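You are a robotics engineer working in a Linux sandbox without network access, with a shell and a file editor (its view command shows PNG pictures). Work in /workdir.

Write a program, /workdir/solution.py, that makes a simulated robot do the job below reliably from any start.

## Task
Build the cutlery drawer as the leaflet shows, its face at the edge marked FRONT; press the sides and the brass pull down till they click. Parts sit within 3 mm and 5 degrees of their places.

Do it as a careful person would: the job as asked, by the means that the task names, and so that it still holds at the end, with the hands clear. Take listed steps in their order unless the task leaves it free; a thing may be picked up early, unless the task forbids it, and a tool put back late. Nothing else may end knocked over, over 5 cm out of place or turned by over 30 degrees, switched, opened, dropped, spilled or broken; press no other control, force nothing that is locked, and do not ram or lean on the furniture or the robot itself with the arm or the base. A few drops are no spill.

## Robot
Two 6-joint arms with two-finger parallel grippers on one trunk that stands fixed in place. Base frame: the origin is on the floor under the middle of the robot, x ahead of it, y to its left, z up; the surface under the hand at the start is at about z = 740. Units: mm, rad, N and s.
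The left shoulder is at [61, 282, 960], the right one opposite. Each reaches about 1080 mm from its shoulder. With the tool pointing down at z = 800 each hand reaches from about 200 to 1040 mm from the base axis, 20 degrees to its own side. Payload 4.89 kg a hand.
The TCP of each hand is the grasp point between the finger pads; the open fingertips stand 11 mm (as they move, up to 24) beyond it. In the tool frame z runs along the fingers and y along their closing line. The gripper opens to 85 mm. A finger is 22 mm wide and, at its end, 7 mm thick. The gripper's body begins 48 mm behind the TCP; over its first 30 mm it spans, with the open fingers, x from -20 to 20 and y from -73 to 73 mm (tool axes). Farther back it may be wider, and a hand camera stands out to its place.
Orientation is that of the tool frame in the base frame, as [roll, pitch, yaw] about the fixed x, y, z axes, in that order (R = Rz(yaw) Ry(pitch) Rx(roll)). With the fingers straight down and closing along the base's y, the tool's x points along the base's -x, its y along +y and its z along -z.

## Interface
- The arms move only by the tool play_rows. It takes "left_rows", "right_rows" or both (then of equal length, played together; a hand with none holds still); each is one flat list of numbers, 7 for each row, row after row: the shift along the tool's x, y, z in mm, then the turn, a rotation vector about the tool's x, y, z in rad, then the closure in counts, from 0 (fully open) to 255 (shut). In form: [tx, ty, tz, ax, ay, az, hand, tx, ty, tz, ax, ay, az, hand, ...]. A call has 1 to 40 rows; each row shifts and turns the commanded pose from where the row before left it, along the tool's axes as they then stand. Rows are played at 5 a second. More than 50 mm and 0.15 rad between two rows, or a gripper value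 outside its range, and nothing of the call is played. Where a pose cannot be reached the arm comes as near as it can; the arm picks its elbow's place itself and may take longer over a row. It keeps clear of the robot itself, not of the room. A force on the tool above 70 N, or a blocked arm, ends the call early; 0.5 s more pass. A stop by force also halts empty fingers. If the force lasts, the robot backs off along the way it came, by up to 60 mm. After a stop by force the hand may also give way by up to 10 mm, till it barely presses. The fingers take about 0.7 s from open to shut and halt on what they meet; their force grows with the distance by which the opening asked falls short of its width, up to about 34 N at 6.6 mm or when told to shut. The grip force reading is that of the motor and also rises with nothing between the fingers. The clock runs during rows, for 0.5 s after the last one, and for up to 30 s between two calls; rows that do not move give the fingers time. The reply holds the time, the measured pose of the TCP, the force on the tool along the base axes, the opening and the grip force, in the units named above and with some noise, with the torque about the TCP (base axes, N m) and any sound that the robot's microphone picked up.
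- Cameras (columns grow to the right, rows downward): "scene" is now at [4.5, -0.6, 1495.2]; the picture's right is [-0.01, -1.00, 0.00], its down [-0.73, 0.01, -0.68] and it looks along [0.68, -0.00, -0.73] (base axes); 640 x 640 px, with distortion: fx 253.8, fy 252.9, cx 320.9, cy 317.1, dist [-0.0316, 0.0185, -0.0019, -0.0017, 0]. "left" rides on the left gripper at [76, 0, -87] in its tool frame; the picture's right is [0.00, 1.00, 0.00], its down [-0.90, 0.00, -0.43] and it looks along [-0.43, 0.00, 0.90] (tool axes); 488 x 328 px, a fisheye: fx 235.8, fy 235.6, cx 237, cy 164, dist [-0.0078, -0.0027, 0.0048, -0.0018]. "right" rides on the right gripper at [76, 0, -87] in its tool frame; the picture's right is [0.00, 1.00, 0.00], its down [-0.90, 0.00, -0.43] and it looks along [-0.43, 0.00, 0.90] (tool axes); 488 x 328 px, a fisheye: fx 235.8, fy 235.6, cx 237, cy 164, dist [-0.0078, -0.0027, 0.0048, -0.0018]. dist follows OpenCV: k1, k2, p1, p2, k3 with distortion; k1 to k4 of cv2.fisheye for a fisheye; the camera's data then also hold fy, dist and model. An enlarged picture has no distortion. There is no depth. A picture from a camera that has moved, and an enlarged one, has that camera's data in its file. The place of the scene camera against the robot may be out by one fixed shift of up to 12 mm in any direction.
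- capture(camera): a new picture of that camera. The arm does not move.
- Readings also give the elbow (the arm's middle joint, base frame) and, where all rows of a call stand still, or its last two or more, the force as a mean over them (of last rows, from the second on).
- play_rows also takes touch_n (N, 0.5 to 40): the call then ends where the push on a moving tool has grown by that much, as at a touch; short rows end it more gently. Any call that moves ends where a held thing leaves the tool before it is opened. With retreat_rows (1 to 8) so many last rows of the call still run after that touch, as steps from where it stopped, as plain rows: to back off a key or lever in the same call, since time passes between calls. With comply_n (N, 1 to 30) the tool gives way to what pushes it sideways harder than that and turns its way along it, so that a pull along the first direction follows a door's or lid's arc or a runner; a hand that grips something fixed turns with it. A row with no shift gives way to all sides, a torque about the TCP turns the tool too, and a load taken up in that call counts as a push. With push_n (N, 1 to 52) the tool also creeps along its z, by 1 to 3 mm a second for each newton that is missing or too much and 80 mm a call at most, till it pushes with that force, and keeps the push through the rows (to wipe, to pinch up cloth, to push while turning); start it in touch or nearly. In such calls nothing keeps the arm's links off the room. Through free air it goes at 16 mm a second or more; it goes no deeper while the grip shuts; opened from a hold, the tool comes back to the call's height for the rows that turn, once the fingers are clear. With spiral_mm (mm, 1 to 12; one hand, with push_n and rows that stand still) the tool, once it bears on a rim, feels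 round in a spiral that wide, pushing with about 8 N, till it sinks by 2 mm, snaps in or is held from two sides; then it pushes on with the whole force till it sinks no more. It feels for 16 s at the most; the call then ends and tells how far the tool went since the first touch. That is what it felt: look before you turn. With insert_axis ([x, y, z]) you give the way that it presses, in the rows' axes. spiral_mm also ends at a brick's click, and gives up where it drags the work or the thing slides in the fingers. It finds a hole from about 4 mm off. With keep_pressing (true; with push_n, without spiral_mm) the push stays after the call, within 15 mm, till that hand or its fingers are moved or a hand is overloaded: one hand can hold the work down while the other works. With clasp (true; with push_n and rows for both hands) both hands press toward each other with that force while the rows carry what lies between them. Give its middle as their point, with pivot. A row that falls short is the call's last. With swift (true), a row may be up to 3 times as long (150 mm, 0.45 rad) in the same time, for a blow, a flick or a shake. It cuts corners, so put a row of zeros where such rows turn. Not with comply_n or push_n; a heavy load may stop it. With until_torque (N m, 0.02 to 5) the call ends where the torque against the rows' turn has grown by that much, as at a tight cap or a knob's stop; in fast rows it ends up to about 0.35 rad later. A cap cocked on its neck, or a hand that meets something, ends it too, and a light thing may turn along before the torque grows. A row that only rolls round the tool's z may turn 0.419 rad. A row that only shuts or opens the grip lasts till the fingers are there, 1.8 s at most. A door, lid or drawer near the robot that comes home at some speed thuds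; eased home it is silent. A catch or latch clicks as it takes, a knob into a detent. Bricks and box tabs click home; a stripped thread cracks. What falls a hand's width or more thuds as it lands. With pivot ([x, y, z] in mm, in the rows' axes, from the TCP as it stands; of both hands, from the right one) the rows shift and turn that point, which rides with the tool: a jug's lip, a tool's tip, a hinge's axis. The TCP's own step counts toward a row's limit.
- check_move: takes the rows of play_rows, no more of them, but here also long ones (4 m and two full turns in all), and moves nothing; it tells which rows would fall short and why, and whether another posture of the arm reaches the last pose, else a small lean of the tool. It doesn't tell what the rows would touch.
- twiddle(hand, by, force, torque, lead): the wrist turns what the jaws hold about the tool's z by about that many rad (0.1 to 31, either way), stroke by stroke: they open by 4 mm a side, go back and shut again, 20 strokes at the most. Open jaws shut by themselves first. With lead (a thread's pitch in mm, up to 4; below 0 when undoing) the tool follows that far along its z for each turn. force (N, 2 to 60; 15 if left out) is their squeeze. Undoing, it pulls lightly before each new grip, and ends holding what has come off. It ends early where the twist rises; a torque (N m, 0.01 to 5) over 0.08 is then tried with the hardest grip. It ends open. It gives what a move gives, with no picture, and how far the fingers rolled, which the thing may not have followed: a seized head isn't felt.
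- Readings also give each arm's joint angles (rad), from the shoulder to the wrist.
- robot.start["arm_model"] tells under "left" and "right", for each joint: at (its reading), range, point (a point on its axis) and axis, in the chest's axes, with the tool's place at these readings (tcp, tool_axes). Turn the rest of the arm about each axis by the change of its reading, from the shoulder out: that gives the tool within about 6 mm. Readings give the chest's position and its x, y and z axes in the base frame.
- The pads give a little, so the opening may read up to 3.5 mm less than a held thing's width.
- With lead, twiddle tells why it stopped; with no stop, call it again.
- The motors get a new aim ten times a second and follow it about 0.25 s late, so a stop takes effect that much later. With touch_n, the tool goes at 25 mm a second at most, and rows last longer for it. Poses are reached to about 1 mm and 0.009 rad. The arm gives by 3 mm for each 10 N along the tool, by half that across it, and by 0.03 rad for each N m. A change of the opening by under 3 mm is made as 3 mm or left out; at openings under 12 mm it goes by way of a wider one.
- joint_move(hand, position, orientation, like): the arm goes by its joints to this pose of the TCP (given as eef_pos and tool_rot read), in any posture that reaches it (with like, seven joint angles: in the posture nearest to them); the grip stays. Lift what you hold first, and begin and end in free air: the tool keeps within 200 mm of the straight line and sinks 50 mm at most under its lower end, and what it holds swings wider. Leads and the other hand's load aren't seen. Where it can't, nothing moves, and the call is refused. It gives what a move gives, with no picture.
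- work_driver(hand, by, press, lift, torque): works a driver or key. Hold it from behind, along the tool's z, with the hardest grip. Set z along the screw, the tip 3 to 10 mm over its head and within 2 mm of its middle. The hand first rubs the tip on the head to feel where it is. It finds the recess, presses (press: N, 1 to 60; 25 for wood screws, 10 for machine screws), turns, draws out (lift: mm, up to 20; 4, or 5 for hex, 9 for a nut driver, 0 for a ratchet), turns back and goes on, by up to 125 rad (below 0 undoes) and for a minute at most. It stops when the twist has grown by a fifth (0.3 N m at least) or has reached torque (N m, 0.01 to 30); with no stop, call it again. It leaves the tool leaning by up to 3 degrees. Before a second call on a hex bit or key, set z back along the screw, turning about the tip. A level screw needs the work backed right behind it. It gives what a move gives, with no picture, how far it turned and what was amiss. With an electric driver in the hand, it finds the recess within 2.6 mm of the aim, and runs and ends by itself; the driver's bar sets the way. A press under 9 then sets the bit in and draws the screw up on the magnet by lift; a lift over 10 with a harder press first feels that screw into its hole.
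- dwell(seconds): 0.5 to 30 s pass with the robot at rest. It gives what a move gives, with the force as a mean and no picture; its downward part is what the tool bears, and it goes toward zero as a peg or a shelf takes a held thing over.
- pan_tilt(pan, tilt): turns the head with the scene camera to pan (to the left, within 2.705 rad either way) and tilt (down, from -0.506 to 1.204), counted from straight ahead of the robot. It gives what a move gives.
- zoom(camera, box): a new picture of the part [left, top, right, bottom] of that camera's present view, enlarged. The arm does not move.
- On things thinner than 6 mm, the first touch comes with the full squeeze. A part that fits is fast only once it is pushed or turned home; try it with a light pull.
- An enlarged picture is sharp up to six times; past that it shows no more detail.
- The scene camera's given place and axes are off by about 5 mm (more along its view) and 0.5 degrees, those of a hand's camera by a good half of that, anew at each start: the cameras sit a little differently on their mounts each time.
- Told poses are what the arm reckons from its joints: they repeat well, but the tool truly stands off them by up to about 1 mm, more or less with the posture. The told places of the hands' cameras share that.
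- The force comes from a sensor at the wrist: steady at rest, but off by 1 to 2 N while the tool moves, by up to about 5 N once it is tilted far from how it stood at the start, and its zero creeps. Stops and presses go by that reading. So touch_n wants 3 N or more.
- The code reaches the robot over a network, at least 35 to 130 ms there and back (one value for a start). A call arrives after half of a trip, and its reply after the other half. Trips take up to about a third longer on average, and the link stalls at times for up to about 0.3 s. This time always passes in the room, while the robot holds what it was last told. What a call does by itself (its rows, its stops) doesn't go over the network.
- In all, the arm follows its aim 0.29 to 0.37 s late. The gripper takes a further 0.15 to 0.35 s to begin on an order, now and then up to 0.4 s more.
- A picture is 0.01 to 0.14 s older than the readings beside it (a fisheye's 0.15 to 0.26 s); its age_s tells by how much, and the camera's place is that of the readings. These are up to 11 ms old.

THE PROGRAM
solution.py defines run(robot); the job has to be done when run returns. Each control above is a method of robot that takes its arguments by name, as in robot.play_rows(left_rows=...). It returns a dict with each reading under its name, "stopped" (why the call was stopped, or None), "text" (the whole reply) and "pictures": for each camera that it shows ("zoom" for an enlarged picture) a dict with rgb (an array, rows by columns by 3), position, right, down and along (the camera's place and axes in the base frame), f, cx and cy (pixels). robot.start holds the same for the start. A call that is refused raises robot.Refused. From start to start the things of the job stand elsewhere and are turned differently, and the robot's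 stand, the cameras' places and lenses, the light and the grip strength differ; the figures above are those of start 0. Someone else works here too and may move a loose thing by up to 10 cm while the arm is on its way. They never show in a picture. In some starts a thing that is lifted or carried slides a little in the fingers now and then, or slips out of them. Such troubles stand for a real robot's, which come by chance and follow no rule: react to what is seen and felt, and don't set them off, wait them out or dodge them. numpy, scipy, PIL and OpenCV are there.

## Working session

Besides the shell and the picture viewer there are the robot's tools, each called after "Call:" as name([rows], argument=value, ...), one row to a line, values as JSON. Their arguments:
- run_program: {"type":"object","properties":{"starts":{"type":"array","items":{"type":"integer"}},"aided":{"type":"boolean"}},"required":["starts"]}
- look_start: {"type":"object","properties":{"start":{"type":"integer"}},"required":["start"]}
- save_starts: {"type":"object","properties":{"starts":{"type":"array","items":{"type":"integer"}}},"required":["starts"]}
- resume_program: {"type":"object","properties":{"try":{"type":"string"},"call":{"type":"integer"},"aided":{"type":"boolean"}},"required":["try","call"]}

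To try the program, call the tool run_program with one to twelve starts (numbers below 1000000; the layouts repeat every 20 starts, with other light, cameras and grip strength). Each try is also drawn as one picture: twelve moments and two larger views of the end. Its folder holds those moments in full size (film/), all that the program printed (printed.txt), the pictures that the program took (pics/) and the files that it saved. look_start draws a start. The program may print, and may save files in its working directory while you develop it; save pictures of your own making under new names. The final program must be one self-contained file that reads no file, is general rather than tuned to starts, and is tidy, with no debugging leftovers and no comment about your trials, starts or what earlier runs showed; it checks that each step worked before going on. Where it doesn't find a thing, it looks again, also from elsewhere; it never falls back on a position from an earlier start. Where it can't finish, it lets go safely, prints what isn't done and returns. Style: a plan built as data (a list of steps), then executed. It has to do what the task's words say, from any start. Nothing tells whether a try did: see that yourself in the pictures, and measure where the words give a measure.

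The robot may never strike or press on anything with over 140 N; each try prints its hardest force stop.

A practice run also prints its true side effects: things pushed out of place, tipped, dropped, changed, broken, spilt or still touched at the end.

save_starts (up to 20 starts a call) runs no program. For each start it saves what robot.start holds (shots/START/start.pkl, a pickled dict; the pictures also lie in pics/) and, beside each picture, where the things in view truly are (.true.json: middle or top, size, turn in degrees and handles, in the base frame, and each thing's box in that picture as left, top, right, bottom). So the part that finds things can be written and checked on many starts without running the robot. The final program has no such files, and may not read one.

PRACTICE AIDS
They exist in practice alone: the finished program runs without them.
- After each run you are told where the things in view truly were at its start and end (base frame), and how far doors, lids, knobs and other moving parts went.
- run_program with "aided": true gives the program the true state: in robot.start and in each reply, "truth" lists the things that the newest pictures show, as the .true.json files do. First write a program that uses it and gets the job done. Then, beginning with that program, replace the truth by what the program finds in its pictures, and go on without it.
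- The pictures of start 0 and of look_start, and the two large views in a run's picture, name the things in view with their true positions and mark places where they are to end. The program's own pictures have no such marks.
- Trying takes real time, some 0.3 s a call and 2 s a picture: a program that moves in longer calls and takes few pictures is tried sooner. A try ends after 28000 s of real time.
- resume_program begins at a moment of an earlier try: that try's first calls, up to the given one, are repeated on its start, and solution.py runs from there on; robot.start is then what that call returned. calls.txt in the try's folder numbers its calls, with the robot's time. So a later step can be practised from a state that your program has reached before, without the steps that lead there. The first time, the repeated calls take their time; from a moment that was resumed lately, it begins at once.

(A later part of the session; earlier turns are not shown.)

```bash
cd /workdir; wc -l src/*; cat src/00_head.py src/10_geometry.py src/20_shapes.py
```

```text
    23 src/00_head.py
   172 src/10_geometry.py
   136 src/20_shapes.py
   243 src/30_pictures.py
   161 src/40_search.py
   225 src/50_arm.py
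   137 src/60_world.py
   385 src/70_planning.py
    88 src/75_cell.py
   314 src/80_survey.py
   239 src/85_skills.py
    32 src/90_plan.py
   163 src/95_run.py
  2318 total
"""Build the cutlery drawer of the leaflet with two arms.

The parts are found by fitting their edges to the cameras' pictures.  Every grasp and every
way is planned against box models of the parts and of the gripper.  Lengths are in mm, angles
in rad, and a pose is a 4 x 4 matrix in the robot's base frame.
"""
import copy
import itertools
from dataclasses import dataclass, replace
from functools import cached_property, lru_cache

import cv2
import numpy as np
from scipy.spatial.transform import Rotation

HANDS = ("left", "right")
OTHER = {"left": "right", "right": "left"}


class Setback(Exception):
    """Something did not go as planned; the step may be tried again."""


# ---------------------------------------------------------------------------------------------
# Poses and boxes
# ---------------------------------------------------------------------------------------------

X, Y, Z = np.eye(3)


def unit(v):
    return v / np.maximum(np.linalg.norm(v, axis=-1, keepdims=True), 1e-9)


def make_pose(place=(0, 0, 0), turn=(0, 0, 0)):
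    """The pose with this origin and this rotation vector."""
    pose = np.eye(4)
    pose[:3, :3] = cv2.Rodrigues(np.array(turn, float))[0]
    pose[:3, 3] = place
    return pose


def shift(x=0.0, y=0.0, z=0.0):
    pose = np.eye(4)
    pose[:3, 3] = x, y, z
    return pose


def spin(axis, angle):
    return make_pose(turn=np.asarray(axis) * angle)


def inverse(pose):
    out = np.eye(4)
    out[:3, :3] = pose[:3, :3].T
    out[:3, 3] = -pose[:3, :3].T @ pose[:3, 3]
    return out


def carry(pose, points):
    """Points of a pose's own frame, in the frame that the pose is given in."""
    return np.asarray(points) @ pose[:3, :3].T + pose[:3, 3]


def rotation_vector(pose):
    return Rotation.from_matrix(pose[:3, :3]).as_rotvec()


def difference(pose, reference):
    """Shift and turn that lead from the reference to the pose, in the reference's axes."""
    step = inverse(reference) @ pose
    return np.r_[step[:3, 3], rotation_vector(step)]


def heading(pose):
    return np.arctan2(pose[1, 0], pose[0, 0])


def wrap(angle):
    return (angle + np.pi) % (2 * np.pi) - np.pi


def moved_to(pose, place):
    out = pose.copy()
    out[:3, 3] = place
    return out


def level(pose):
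    """The pose without its tilt."""
    return shift(*pose[:3, 3]) @ spin(Z, heading(pose))


def within(region, points):
    """Which points lie over the rectangle, given by its least and its greatest x and y."""
    return np.all((points[..., :2] > region[0]) & (points[..., :2] < region[1]), -1)


class Boxes:
    """A set of oriented boxes."""

    CORNERS = np.array(list(itertools.product((-1.0, 1.0), repeat=3)))

    def __init__(self, centres=(), axes=(), halves=()):
        self.centres = np.reshape(centres, (-1, 3))
        self.axes = np.reshape(axes, (-1, 3, 3))
        self.halves = np.reshape(halves, (-1, 3))

    @classmethod
    def spans(cls, *spans):
        """Boxes given as (x0, x1, y0, y1, z0, z1)."""
        ends = np.array(spans, float).reshape(-1, 3, 2)
        return cls(ends.mean(2), np.tile(np.eye(3), (len(ends), 1, 1)), np.ptp(ends, axis=2) / 2)

    @classmethod
    def bars(cls, starts, ends, widths, depths, side=X):
        """Boxes that run from the starts to the ends; their depth lies toward the side."""
        starts, ends = np.array(starts, float), np.array(ends, float)
        along = unit(ends - starts)
        across = unit(np.cross(along, side))
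        halves = np.broadcast_arrays(np.linalg.norm(ends - starts, axis=1), widths, depths)
        return cls((starts + ends) / 2, np.stack([along, across, np.cross(along, across)], 2),
                   np.transpose(halves) / 2)

    def __len__(self):
        return len(self.centres)

    def __add__(self, other):
        return Boxes(np.r_[self.centres, other.centres], np.r_[self.axes, other.axes],
                     np.r_[self.halves, other.halves])

    def __getitem__(self, which):
        return Boxes(self.centres[which], self.axes[which], self.halves[which])

    def at(self, pose):
        return Boxes(carry(pose, self.centres), pose[:3, :3] @ self.axes, self.halves)

    def grown(self, margin):
        return Boxes(self.centres, self.axes, np.maximum(self.halves + margin, 0.01))

    def corners(self):
        local = self.CORNERS * self.halves[:, None]
        return self.centres[:, None] + local @ self.axes.transpose(0, 2, 1)

    def extents(self):
        """Half sizes along the axes of the frame."""
        return (np.abs(self.axes) @ self.halves[..., None])[..., 0]

    def lowest(self):
        return (self.centres - self.extents())[:, 2].min()

    def highest(self):
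        return (self.centres + self.extents())[:, 2].max()

    def gap(self, other, enough=40.0):
        """A lower bound on the distance to the other boxes; negative where they overlap."""
        apart = (np.abs(self.centres[:, None] - other.centres)
                 - self.extents()[:, None] - other.extents()).max(2)
        i, j = np.nonzero(apart < enough)
        if not len(i):
            return enough
        a, b = self.axes[i].transpose(0, 2, 1), other.axes[j].transpose(0, 2, 1)
        crossed = unit(np.cross(a[:, :, None], b[:, None]).reshape(-1, 9, 3))
        lines = np.concatenate([a, b, crossed], 1)
        gaps = (np.abs(lines @ (self.centres[i] - other.centres[j])[..., None])
                - np.abs(lines @ self.axes[i]) @ self.halves[i][..., None]
                - np.abs(lines @ other.axes[j]) @ other.halves[j][..., None])[..., 0]
        gaps[np.linalg.norm(lines, axis=2) < 0.5] = -np.inf
        return min(gaps.max(1).min(), enough)

    def contain(self, points):
        """Which of the points lie inside a box."""
        local = ((points[:, None] - self.centres)[:, :, None] @ self.axes)[:, :, 0]
        return (np.abs(local) < self.halves).all(2).any(1)

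    def depths(self, eye, rays):
        """How far each ray, a unit vector from the eye, goes till it meets a box."""
        depths = np.full(len(rays), np.inf)
        offsets = self.centres - eye
        misses = (offsets ** 2).sum(1) - np.maximum(rays @ offsets.T, 0) ** 2
        i, j = np.nonzero(misses < (self.halves ** 2).sum(1))
        start = -(offsets[:, None] @ self.axes)[:, 0][j]
        ways = (rays[i, None] @ self.axes[j])[:, 0]
        ways[np.abs(ways) < 1e-9] = 1e-9
        first, second = (-self.halves[j] - start) / ways, (self.halves[j] - start) / ways
        enters, leaves = np.minimum(first, second).max(1), np.maximum(first, second).min(1)
        met = (enters < leaves) & (enters > 0)
        np.minimum.at(depths, i[met], enters[met])
        return depths

    def hide(self, eye, points):
        """Which of the points the boxes hide from the eye."""
        return self.depths(eye, unit(points - eye)) < np.linalg.norm(points - eye, axis=1)


# ---------------------------------------------------------------------------------------------
# The parts.  Each has x along its length, y across it and z up, about its middle.
# ---------------------------------------------------------------------------------------------

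HALF_TURN = {"x": spin(X, np.pi), "y": spin(Y, np.pi), "z": spin(Z, np.pi)}


@dataclass
class Edges:
    """Points on a shape's edges.  The normals of the two faces that meet there are as long as
    these faces are wide.  Details are the edges that tell the shape from its likes."""
    points: np.ndarray
    tangents: np.ndarray
    normals: np.ndarray
    details: np.ndarray

    def __getitem__(self, which):
        return Edges(*(values[which] for values in vars(self).values()))

    def __add__(self, other):
        return Edges(*map(np.concatenate, zip(vars(self).values(), vars(other).values())))

    def at(self, pose):
        turn = pose[:3, :3].T
        return Edges(carry(pose, self.points), self.tangents @ turn, self.normals @ turn,
                     self.details)


def convex_edges(solid, cuts, spacing):
    """The outer edges of what is left of the solid boxes once the cuts are taken away."""
    boxes = solid + cuts
    points, axes, owners = [], [], []
    for owner, (centre, half) in enumerate(zip(boxes.centres, boxes.halves)):
        for axis, signs in itertools.product(range(3), itertools.product((-1, 1), repeat=2)):
            count = max(int(2 * half[axis] / spacing), 2 * int(half[axis] > 1.2))
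            for along in (np.arange(count) + 0.5) / max(count, 1) * 2 - 1:
                points.append(centre + half * np.roll([along, *signs], axis))
                axes.append(np.roll(np.eye(3), -axis, 0))
                owners.append(owner)
    points, axes, owners = np.array(points), np.array(axes), np.array(owners)
    sides = np.array(list(itertools.product((-1.0, 1.0), repeat=2)))
    probes = [points + 0.1 * side @ axes[:, 1:] for side in sides]
    filled = np.array([solid.contain(probe) & ~cuts.contain(probe) for probe in probes]).T
    widths = np.maximum(2 * axes[:, [2, 1]] @ boxes.halves[owners][..., None], 4)
    normals = -sides[filled.argmax(1)][:, :, None] * axes[:, 1:] * widths
    return Edges(points, axes[:, 0], normals, owners > 0)[filled.sum(1) == 1]


def hole_rim(centre, radius):
    angles = np.linspace(0, 2 * np.pi, 12, endpoint=False)
    outward = np.c_[np.cos(angles), np.sin(angles), 0 * angles]
    return Edges(centre + radius * outward, np.cross(Z, outward),
                 np.tile(2 * radius * Z, (12, 2, 1)), np.ones(12, bool))


class Shape:
    """A kind of part: its colour, its solid boxes, the boxes to hold it by, its edges and the
    half turns that leave it alike."""

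    def __init__(self, colour, size, solid=None, cuts=(), alike="", spacing=4.0):
        self.colour, self.half = colour, np.array(size) / 2
        self.hull = self.holds = Boxes(np.zeros(3), np.eye(3), self.half)
        self.boxes = self.hull if solid is None else Boxes.spans(*solid)
        self.edges = convex_edges(self.boxes, Boxes.spans(*cuts), spacing)
        self.symmetries = [np.eye(4)] + [HALF_TURN[axis] for axis in alike]


def grooves(size, side, places, width, depth):
    _, y, z = np.array(size) / 2
    return [(x - width / 2, x + width / 2, side * y, side * (y - depth), -z, z) for x in places]


def board(colour, size, front_grooves=(), back_grooves=(), alike="y"):
    """A board whose corners are tapered to lead it into its grooves."""
    cuts = grooves(size, -1, front_grooves, 8.6, 4) + grooves(size, 1, back_grooves, 8.6, 4)
    shape = Shape(colour, size, cuts=cuts, alike=alike, spacing=3.0)
    points = shape.edges.points
    inside = shape.half - np.abs(points)
    near_end, near_top = np.clip(1 - inside[:, 0] / 10, 0, 1), np.clip(1 - inside[:, 2] / 8, 0, 1)
    points[:, 0] -= np.sign(points[:, 0]) * 2.0 * near_end * near_top
    points[:, 1] *= 1 - 1.4 / shape.half[1] * near_end * near_top
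    return shape


def side_shape(inner_face):
    size = (270, 14, 68)
    dowels = [(x - 3.5, x + 3.5, -3.5, 3.5, -43, -34) for x in (-100, 100)]
    return Shape("pine", size, [(-135, 135, -7, 7, -34, 34), *dowels],
                 grooves(size, inner_face, (-123, 58, 123), 12.6, 5), spacing=3.0)


def bottom_shape():
    shape = Shape("pine", (260, 270, 12), alike="z")
    for x, y in itertools.product((-123, 123), (-100, 100)):
        shape.edges += hole_rim((x, y, 6), 4.3)
    return shape


def face_shape():
    hooks = [(side * 95, side * 115, *span) for side in (-1, 1)
             for span in ((9.5, 32.5, 29.5, 31.5), (29, 32.5, 9.5, 29.5))]
    return Shape("white", (290, 19, 95), [(-145, 145, -9.5, 9.5, -47.5, 47.5), *hooks],
                 [(-26, 26, -9.5, 9.5, 44.5, 47.5)], spacing=3.0)


def till_shape():
    walls = [(-114, 114, side * 23, side * 28, -11, 11) for side in (-1, 1)]
    walls += [(x - 3, x + 3, -28, 28, -11, 11) for x in (-111, 0, 111)]
    shape = Shape("pine", (228, 56, 22), [(-114, 114, -28, 28, -11, -7), *walls], alike="z")
    shape.holds = shape.hull + shape.boxes[[1, 2, 4]]
    return shape


def pull_shape():
    legs = [(-25, 25, y - 1.5, y + 1.5, -8, 8) for y in (-19.5, -3, 19.5)]
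    return Shape("brass", (50, 42, 16), [(-25, 25, -21, 21, 5, 8), *legs],
                 [(-25, 25, -4.6, -3.6, 7.6, 8)], spacing=2.0)


LONG_SLOTS, SHORT_SLOTS = (-58, 0, 58), (-38.7, 38.7)
SHAPES = {
    "bottom": bottom_shape(),
    "left side": side_shape(-1),
    "right side": side_shape(1),
    "inner front": board("pine", (241.4, 12, 68), back_grooves=LONG_SLOTS),
    "back": board("pine", (241.4, 12, 68), front_grooves=SHORT_SLOTS),
    "cross divider": board("walnut", (241.4, 12, 45), LONG_SLOTS, SHORT_SLOTS),
    "long divider": board("walnut", (176.4, 8, 45), alike="xyz"),
    "short divider": board("walnut", (60.4, 8, 45), alike="xyz"),
    "face": face_shape(),
    "pull": pull_shape(),
    "till": till_shape(),
    "leaflet": Shape("white", (430, 4, 305), spacing=8.0),
}
```

```bash
cd /workdir; cat src/75_cell.py src/80_survey.py
```

```text
# ---------------------------------------------------------------------------------------------
# The robot in its surroundings
# ---------------------------------------------------------------------------------------------

HAND_MOUNT = (1.8, 1.8, 4.5, 0.004, 0.004, 0.004)
SCENE_MOUNT = (10.0, 10.0, 12.0, 0.01, 0.01, 0.01)
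HAND_DRIFT = (0.3, 0.4, 0.6, 0.001, 0.001, 0.001)
SCENE_DRIFT = (1.5, 1.5, 2.0, 0.0005, 0.0005, 0.002)
REST_PLACE = np.array([420.0, 680.0, 1030.0])


class Cell:
    """The arms, the cameras and what is known of the table."""

    def __init__(self, robot, names):
        self.link, self.world = Link(robot), World(names)
        self.arms = [Arm(self.link, side) for side in HANDS]
        self.mounts = {side: Estimate(np.eye(4), HAND_MOUNT) for side in HANDS}
        self.mounts["scene"] = Estimate(np.eye(4), SCENE_MOUNT)
        self.overview = self.picture(robot.start["pictures"]["scene"], "scene")

    def other(self, arm):
        return self.arms[1 - self.arms.index(arm)]

    def picture(self, data, camera):
        return Picture(data, self.mounts[camera], joined(arm.boxes() for arm in self.arms))

    def capture(self, arm):
        reply = self.link.call("capture", camera=arm.side)
        return self.picture(reply["pictures"][arm.side], arm.side)

    def zoom(self, camera, view, points):
        """An enlarged picture of the part of the camera's view that shows the points."""
        pixels = view.project(points)
        low, high = pixels.min(0), pixels.max(0)
        size = np.clip((high - low).max() + 6, view.size.max() / 7, view.size.min())
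        corner = np.clip((low + high - size) / 2, 0, view.size - size)
        box = [int(value) for value in (*corner, *(corner + size))]
        return self.picture(self.link.call("zoom", camera=camera, box=box)["pictures"]["zoom"], camera)

    def from_afar(self, place, radius):
        """The scene camera's picture of what lies within the radius of a place."""
        return self.zoom("scene", self.overview, place + radius * np.array([X, -X, Y, -Y]))

    def close_ups(self, arm, part, from_afar=False):
        """The hand's picture of the part, enlarged too if that is small.  With the scene camera's
        picture added, both cameras get mounts of their own that may be fitted to agree."""
        pictures = [self.capture(arm)]
        corners = part.shape.hull.at(part.pose).grown(12).corners()[0]
        if np.ptp(pictures[0].project(corners), axis=0).max() < 220:
            pictures.append(self.zoom(arm.side, pictures[0], corners))
        if from_afar:
            mount = Estimate(self.mounts[arm.side].pose, HAND_DRIFT)
            for picture in pictures:
                picture.mount = mount
            pictures.append(self.from_afar(part.pose[:3, 3] - 20 * Z, part.shape.half[0] + 60))
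            pictures[-1].mount = Estimate(self.mounts["scene"].pose, SCENE_DRIFT)
        return pictures

    def travel(self, arm, goal):
        """Move the arm, with its load, clear of all that is known."""
        obstacles = self.world.obstacles(without=[arm.load]) + self.other(arm).boxes()
        arm.move(*plan_route(arm, arm.aim, goal, arm.moving(), obstacles))

    def rest(self, arm):
        """Take the arm out of the way."""
        pose = look_down(REST_PLACE * (1, arm.sign, 1))
        if np.linalg.norm(arm.pose[:3, 3] - pose[:3, 3]) > 20:
            self.travel(arm, pose)

    def engage(self, arm):
        """Leave the table to this arm."""
        self.rest(self.other(arm))

    def view(self, arm, target, distance, turn=0.0):
        """A picture of the target by the arm's camera, or None if the arm can't get there."""
        pose = viewpoint(arm, target, distance, turn, self.world.obstacles())
        if pose is None:
            return None
        self.engage(arm)
        self.travel(arm, pose)
        return self.capture(arm)

    def nearest(self, place):
        """The arms, first the one that is at work or else nearer to the place."""
        return sorted(self.arms, key=lambda arm: (not arm.load, np.linalg.norm(arm.base - place)))


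# ---------------------------------------------------------------------------------------------
# Finding things
# ---------------------------------------------------------------------------------------------

SURE, LIKELY, DOUBTFUL = 0.72, 0.6, 0.48
FLOATING = (12.0, 12.0, 12.0, 0.01, 0.01, 0.06)
CLOSE = (4.0, 4.0, 2.0, 0.03, 0.03, 0.04)
SLIDING = (5.0, 5.0, 0.3, 0.001, 0.001, 0.03)
SEARCH_ORDER = ("inner front", "back", "face", "till", "right side", "left side", "cross divider",
                "long divider", "short divider", "pull")


def usual_rests(name):
    """How the part stands on the table or in a rack."""
    half = SHAPES[name].half
    return [shift(z=TABLE + floor + half[2]) for floor in (0, RACK_FLOOR)[:1 + (half[1] < 10)]]


def odd_rests(name, floors):
    """How the thing may lie or lean, rolled about its length, at these heights above the table."""
    shape = SHAPES[name]
    rolls = np.arange(4 if len(shape.symmetries) > 2 else 8) * np.pi / 4
    return [shift(z=TABLE + floor - shape.boxes.at(spin(X, roll)).lowest()) @ spin(X, roll)
            for roll in rolls for floor in floors]


def search(world, part, pictures, rests, spread, region=None):
    """The best finding of the part in the pictures, or None."""
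    known = world.solids(without=[part]).grown(1.5)
    rivals = [other.name for other in world.parts
              if other.pose is None and other.name == LOOKALIKES.get(part.name)]
    region = world.table if region is None else region
    poses = candidates(pictures, part.shape, rests, spread, known, region, 6)
    return identify(part.name, poses, pictures, spread, known, rivals)


def accept(part, finding, least):
    if finding and finding.score >= least:
        part.pose = upright(part.shape, finding.pose)
    return part.pose is not None


def tiles(cell):
    """Enlarged pictures of the whole table."""
    (front, right), (_, left) = cell.world.table
    return [cell.from_afar(np.array([front + 270, y, TABLE]), 280)
            for y in np.linspace(right + 190, left - 190, 5)]


def sweep(cell):
    """Pictures from the hands, of one piece of the table after the other."""
    for x, y in ((780, 350), (780, -350), (1000, -380), (1000, 380), (560, 400), (560, 0),
                 (560, -400), (950, 0), (850, -600), (850, 600)):
        place = np.array([x, y, TABLE])
        picture = cell.view(cell.nearest(place)[0], place, 330)
        if picture:
            yield picture


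def ink(picture, pose, known):
    """The shares of print and of hidden spots on the strip where the word FRONT would be."""
    points = carry(pose, np.mgrid[-70:70:1.0, -105:-65:1.0, 6:7].transpose(1, 2, 3, 0)[:, :, 0])
    pixels = picture.project(points)
    hidden = (known + picture.arms.grown(4)).hide(picture.eye, points.reshape(-1, 3))
    seen = picture.shows(pixels) & ~hidden.reshape(points.shape[:2])
    light = picture.sample(picture.smooth.mean(2), pixels)
    ground = cv2.morphologyEx(light, cv2.MORPH_CLOSE, np.ones((11, 11), np.uint8))
    return np.mean(seen & (light < 0.87 * ground)), np.mean(~seen)


def turn_to_front(world, pictures):
    """Turn the bottom's frame so that the printed edge is its front; returns whether the print
    itself was seen."""
    known = world.solids(without=[world.bottom]).grown(5)
    poses = [world.bottom.pose, end_for_end(world.bottom.pose)]
    shares = np.array([np.mean([ink(picture, pose, known) for picture in pictures], 0)
                       for pose in poses])
    world.bottom.pose = poses[np.argmax(shares @ (1, 0.01))]
    return shares[:, 0].max() > 0.015


def calibrate(cell, far_pictures):
    """Find the bottom, and on it how the cameras sit on their mounts.  Returns the pictures."""
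    world, bottom = cell.world, cell.world.bottom
    finding = search(world, bottom, far_pictures, usual_rests("bottom"), FLOATING)
    if not accept(bottom, finding, 0.3):
        raise Setback("the drawer's bottom isn't to be seen")
    place = np.r_[bottom.pose[:2, 3], TABLE + bottom.shape.half[2]]
    bottom.pose = shift(*place) @ spin(Z, heading(bottom.pose))
    pictures = []
    for arm in cell.arms:
        for distance, turn in ((330, -0.3), (280, -1.4), (250, 0.9)):
            pictures.append(cell.view(arm, place, distance, arm.sign * turn))
    pictures = [picture for picture in pictures if picture]
    estimate = Estimate(bottom.pose, (15, 15, 0.3, 0.001, 0.001, 0.05))
    near, far = ([Sighting(picture, bottom.shape, estimate, Boxes()) for picture in group]
                 for group in (pictures, far_pictures))
    fit(near, [estimate], (30, 15, 8))
    fit(near, [estimate, *(cell.mounts[side] for side in HANDS)], (8, 4, 2, 1))
    fit(far, [cell.mounts["scene"]], (30, 15, 8, 4, 2, 1))
    if judge(pictures, bottom.shape, estimate.pose, Boxes()).score < 0.3:
        raise Setback("the hands' cameras don't show the drawer's bottom where it seemed to be")
    bottom.pose = estimate.pose
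    return pictures


def find_leaflet(world, picture):
    """The leaflet leans away from the robot; find where its white foot meets the table."""
    half = world.leaflet.shape.half
    rest = shift(z=TABLE + 6) @ spin(X, -0.62) @ shift(z=half[2])
    rim = np.array([(x, 0, -1) for x in np.linspace(-1, 1, 12)]
                   + [(x, 0, z) for x in (-1, 1) for z in np.linspace(-0.9, -0.5, 4)])
    turns = np.array([spin(Z, yaw - np.pi / 2) @ rest for yaw in np.linspace(-0.3, 0.3, 13)])
    (front, right), (rear, left) = world.table
    places = np.mgrid[front + 200:rear:10, right + 250:left - 250:15, 0:1].reshape(3, -1).T
    rates = np.zeros((len(turns), len(places)))
    for (colour, margin), (row, turn) in itertools.product((("white", -8), ("table", 12)),
                                                           enumerate(turns)):
        pixels = picture.project(places[:, None] + carry(turn, rim * (half + margin)))
        rates[row] += picture.sample(np.uint8(picture.colours[colour]), pixels).mean(1)
    row, column = np.unravel_index(rates.argmax(), rates.shape)
    pose = shift(*places[column]) @ turns[row]
    world.leaflet.pose = refine([picture], world.leaflet.shape, pose, RESTING, Boxes(), (12, 6)).pose


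def find_parts(cell, pictures):
    """Find all parts, the plainest first, with more and more pictures."""
    world, more = cell.world, sweep(cell)

    def missing():
        return [part for name in SEARCH_ORDER for part in world.parts
                if part.name == name and part.pose is None]

    for count, least, odd in ((2, SURE, False), (0, LIKELY, False), (0, SURE, True),
                              (2, LIKELY, False), (0, LIKELY, True), (3, DOUBTFUL, False),
                              (3, LIKELY, True), (0, DOUBTFUL, False), (0, DOUBTFUL, True)):
        pictures = pictures + list(itertools.islice(more, count if missing() else 0))
        found = True
        while found:
            found = [part for part in missing() if accept(part, search(
                world, part, pictures, odd_rests(part.name, (4,)) if odd else usual_rests(part.name),
                LEANING if odd else RESTING), least)]


def rack_goes_on(slot, pictures, known):
    """Whether the pictures show the long edges of a rack at this slot."""
    along = slot.axes[0][:, 0]
    points = carry(moved_to(np.block([[slot.axes[0], np.zeros((3, 1))], [np.eye(4)[3]]]), slot.centres[0]),
                   np.c_[np.linspace(-50, 50, 12), np.zeros(12), np.full(12, RACK_HEIGHT / 2)])
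    edges = Edges(points, np.tile(along, (12, 1)), np.tile(20 * Z, (12, 2, 1)), np.zeros(12, bool))
    clarities = [picture.match(seen, 10)[2] for picture in pictures
                 for seen in [picture.visible(edges, known)] if len(seen.points)]
    return len(clarities) > 0 and np.concatenate(clarities).mean() > 0.6


def map_racks(world, pictures):
    """Note the racks under the parts, with their empty slots."""
    known = world.solids().grown(12)
    for slot in filter(len, [rack_slot(part.shape, part.pose) for part in world.loose]):
        world.racks += slot
        for step in (-20 * slot.axes[0][:, 1], 20 * slot.axes[0][:, 1]):
            beyond = (slot.at(shift(*(count * step))) for count in range(1, 6))
            world.racks += joined(itertools.takewhile(
                lambda empty: rack_goes_on(empty, pictures, known), beyond))


def map_table(world, pictures):
    """Note how far the table's top reaches."""
    xs, ys = np.arange(300.0, 1400.0, 10.0), np.arange(-950.0, 951.0, 10.0)
    spots = np.stack(np.meshgrid(xs, ys, [TABLE], indexing="ij"), -1)[:, :, 0]
    bare = np.zeros(spots.shape[:2], np.uint8)
    for picture in pictures:
        pixels = picture.project(spots)
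        bare |= picture.shows(pixels) & picture.sample(np.uint8(picture.colours["table"]), pixels)
    bare = cv2.morphologyEx(bare, cv2.MORPH_OPEN, np.ones((4, 4), np.uint8))
    labels = cv2.connectedComponents(bare)[1]
    top = (labels > 0) & (np.bincount(labels.ravel())[labels] > 400)
    rows, columns = xs[top.sum(1) > 15], ys[top.sum(0) > 12]
    if min(len(rows), len(columns)) < 40:
        raise Setback("the table isn't to be seen")
    world.table = np.array([[rows[0] + 22, columns[0]], [rows[-1], columns[-1]]])


def survey(cell):
    """Find everything on the table."""
    world = cell.world
    for arm in cell.arms:
        cell.rest(arm)
    whole = cell.from_afar(np.array([750.0, 0.0, TABLE]), 760)
    map_table(world, [whole])
    far_pictures = tiles(cell)
    near_pictures = calibrate(cell, far_pictures)
    map_table(world, [whole])
    find_leaflet(world, whole)
    find_parts(cell, far_pictures + near_pictures[::3])
    turn_to_front(world, near_pictures)
    map_racks(world, far_pictures)


def sunk(world, part, pictures):
    """The finding of the part somewhere straight under where it was last, or None."""
    known = world.solids(without=[part])
    poses = (raised(squared(part.last_pose), -drop) for drop in range(0, 200, 5))
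    poses = itertools.takewhile(
        lambda pose: clearance(part.shape.boxes.at(pose), known.grown(-3)) > -3, poses)
    poses = sorted(poses, key=lambda pose: -judge(pictures, part.shape, pose, known).score)
    return identify(part.name, poses[:3], pictures, LEANING, known, [])


def search_around(world, part, pictures):
    """The best finding of a part that has been moved or has fallen, or None."""
    region = world.around(part.last_pose[:3, 3], 260)
    by_drawer = part.shape.hull.at(part.last_pose).gap(world.drawer().boxes.at(world.bottom.pose), 150) < 150
    floors = (4, 22, 57, 80) if by_drawer and len(world.built) > 1 else (4, 22)
    findings = [sunk(world, part, pictures),
                search(world, part, pictures, usual_rests(part.name), RESTING, region),
                search(world, part, pictures, odd_rests(part.name, floors), LEANING, region)]
    log('   found', [f and round(f.score, 2) for f in findings])
    return max(filter(None, findings), key=lambda finding: finding.score, default=None)


def find(cell, part):
    """Find a part that isn't where it was: first near there, then anywhere."""
    pictures = []
    if part.last_pose is not None:
        place = np.r_[part.last_pose[:2, 3], TABLE + 20]
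        near, far = cell.nearest(place)
        for arm, turn, least in ((near, 0.0, SURE), (near, 1.3, LIKELY), (far, 0.0, LIKELY),
                                 (near, -1.3, DOUBTFUL)):
            picture = cell.view(arm, place, 300, turn)
            if picture:
                pictures += [picture, cell.from_afar(place, 260)]
                if accept(part, search_around(cell.world, part, pictures), least):
                    return
    for arm in cell.arms:
        cell.rest(arm)
    find_parts(cell, tiles(cell))
    if part.pose is None:
        raise Setback(f"the {part.name} isn't to be seen")


def confirm(world, part, pictures):
    """Measure a loose part from close by, and make sure that it is what and where it was."""
    twins = [other for other in world.loose if other.name == LOOKALIKES.get(part.name)]
    known, before = world.solids(without=[part]).grown(1.5), part.pose
    finding, square = (identify(part.name, [pose], pictures, spread, known, [twin.name for twin in twins])
                       for pose, spread in ((before, CLOSE), (squared(before), RESTING)))
    if square and (not finding or square.score > finding.score - 0.05):
        finding = square
    if not finding or finding.score < DOUBTFUL:
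        for unsure in [part] + ([] if finding else twins):
            unsure.lose()
        raise Setback(f"the {part.name} isn't where it was")
    part.pose = nearest_alike(part.shape, finding.pose, before)
    if apart(part.shape, part.pose, before) > 12:
        raise Setback(f"the {part.name} stands otherwise than it seemed")


def lying(pose):
    """The bottom's pose, laid flat on the table."""
    return shift(*pose[:2, 3], TABLE + SHAPES["bottom"].half[2]) @ spin(Z, heading(pose))


def measure_drawer(world, pictures):
    """Fit the drawer, as far as it is built, to the pictures; search them if it has moved.
    Returns its sightings."""
    shape, before = world.drawer(), lying(world.bottom.pose)
    known = world.solids(without=world.built).grown(3)
    finding = refine(pictures, shape, before, SLIDING, known, (5.0, 2.5, 1.2, 0.8))
    if finding.score < SURE:
        poses = candidates(pictures, shape, usual_rests("bottom"), RESTING, known,
                           world.around(before[:3, 3], 330), 4)
        poses = [lying(pose if pose[:3, 0] @ before[:3, 0] > 0 else end_for_end(pose)) for pose in poses]
        poses += [before @ shift(*way) for way in 12 * np.array([X, -X, Y, -Y])]
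        finding = max([finding] + [refine(pictures, shape, pose, SLIDING, known) for pose in poses],
                      key=lambda found: found.score)
    log('   drawer %.2f' % finding.score)
    world.drawer_doubted = finding.score < 0.4
    if world.drawer_doubted:
        raise Setback("the drawer isn't where it was")
    world.set_drawer(lying(finding.pose))
    estimate = Estimate(world.bottom.pose, SLIDING)
    return [Sighting(picture, shape, estimate, known) for picture in pictures]


def look_at_drawer(cell):
    """Measure the drawer from above, or from afar if no hand gets there; returns the pictures."""
    place = cell.world.bottom.pose[:3, 3]
    views = (cell.view(arm, place, 290) for arm in cell.nearest(place))
    pictures = [next(filter(None, views), None) or cell.from_afar(place, 300)]
    measure_drawer(cell.world, pictures)
    return pictures


def measure_part(world, part, pictures, pivot, spread, starts, drawer):
    """Fit the part, from the best of several changes about the pivot, and then together with
    the drawer's sightings and the cameras' mounts.  Returns how well the pictures bear it out."""
    known, fits = world.solids(without=[part]).grown(0.5), []
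    for start in starts:
        estimate = Estimate(pivot @ start @ inverse(pivot) @ part.pose, spread, pivot)
        sightings = [Sighting(picture, part.shape, estimate, known) for picture in pictures]
        fit(sightings, [estimate])
        score = judge(pictures, part.shape, estimate.pose, known).score
        fits.append((score - apart(part.shape, estimate.pose, part.pose) / 800, sightings))
    rating, sightings = max(fits, key=lambda fitted: fitted[0])
    unknowns = [estimate for sighting in sightings + drawer
                for estimate in (sighting.estimate, sighting.picture.mount)]
    fit(sightings + drawer, list(dict.fromkeys(unknowns)), (1.5, 0.8))
    part.pose = sightings[0].estimate.pose
    if drawer:
        world.set_drawer(level(drawer[0].estimate.pose))
    return rating
```

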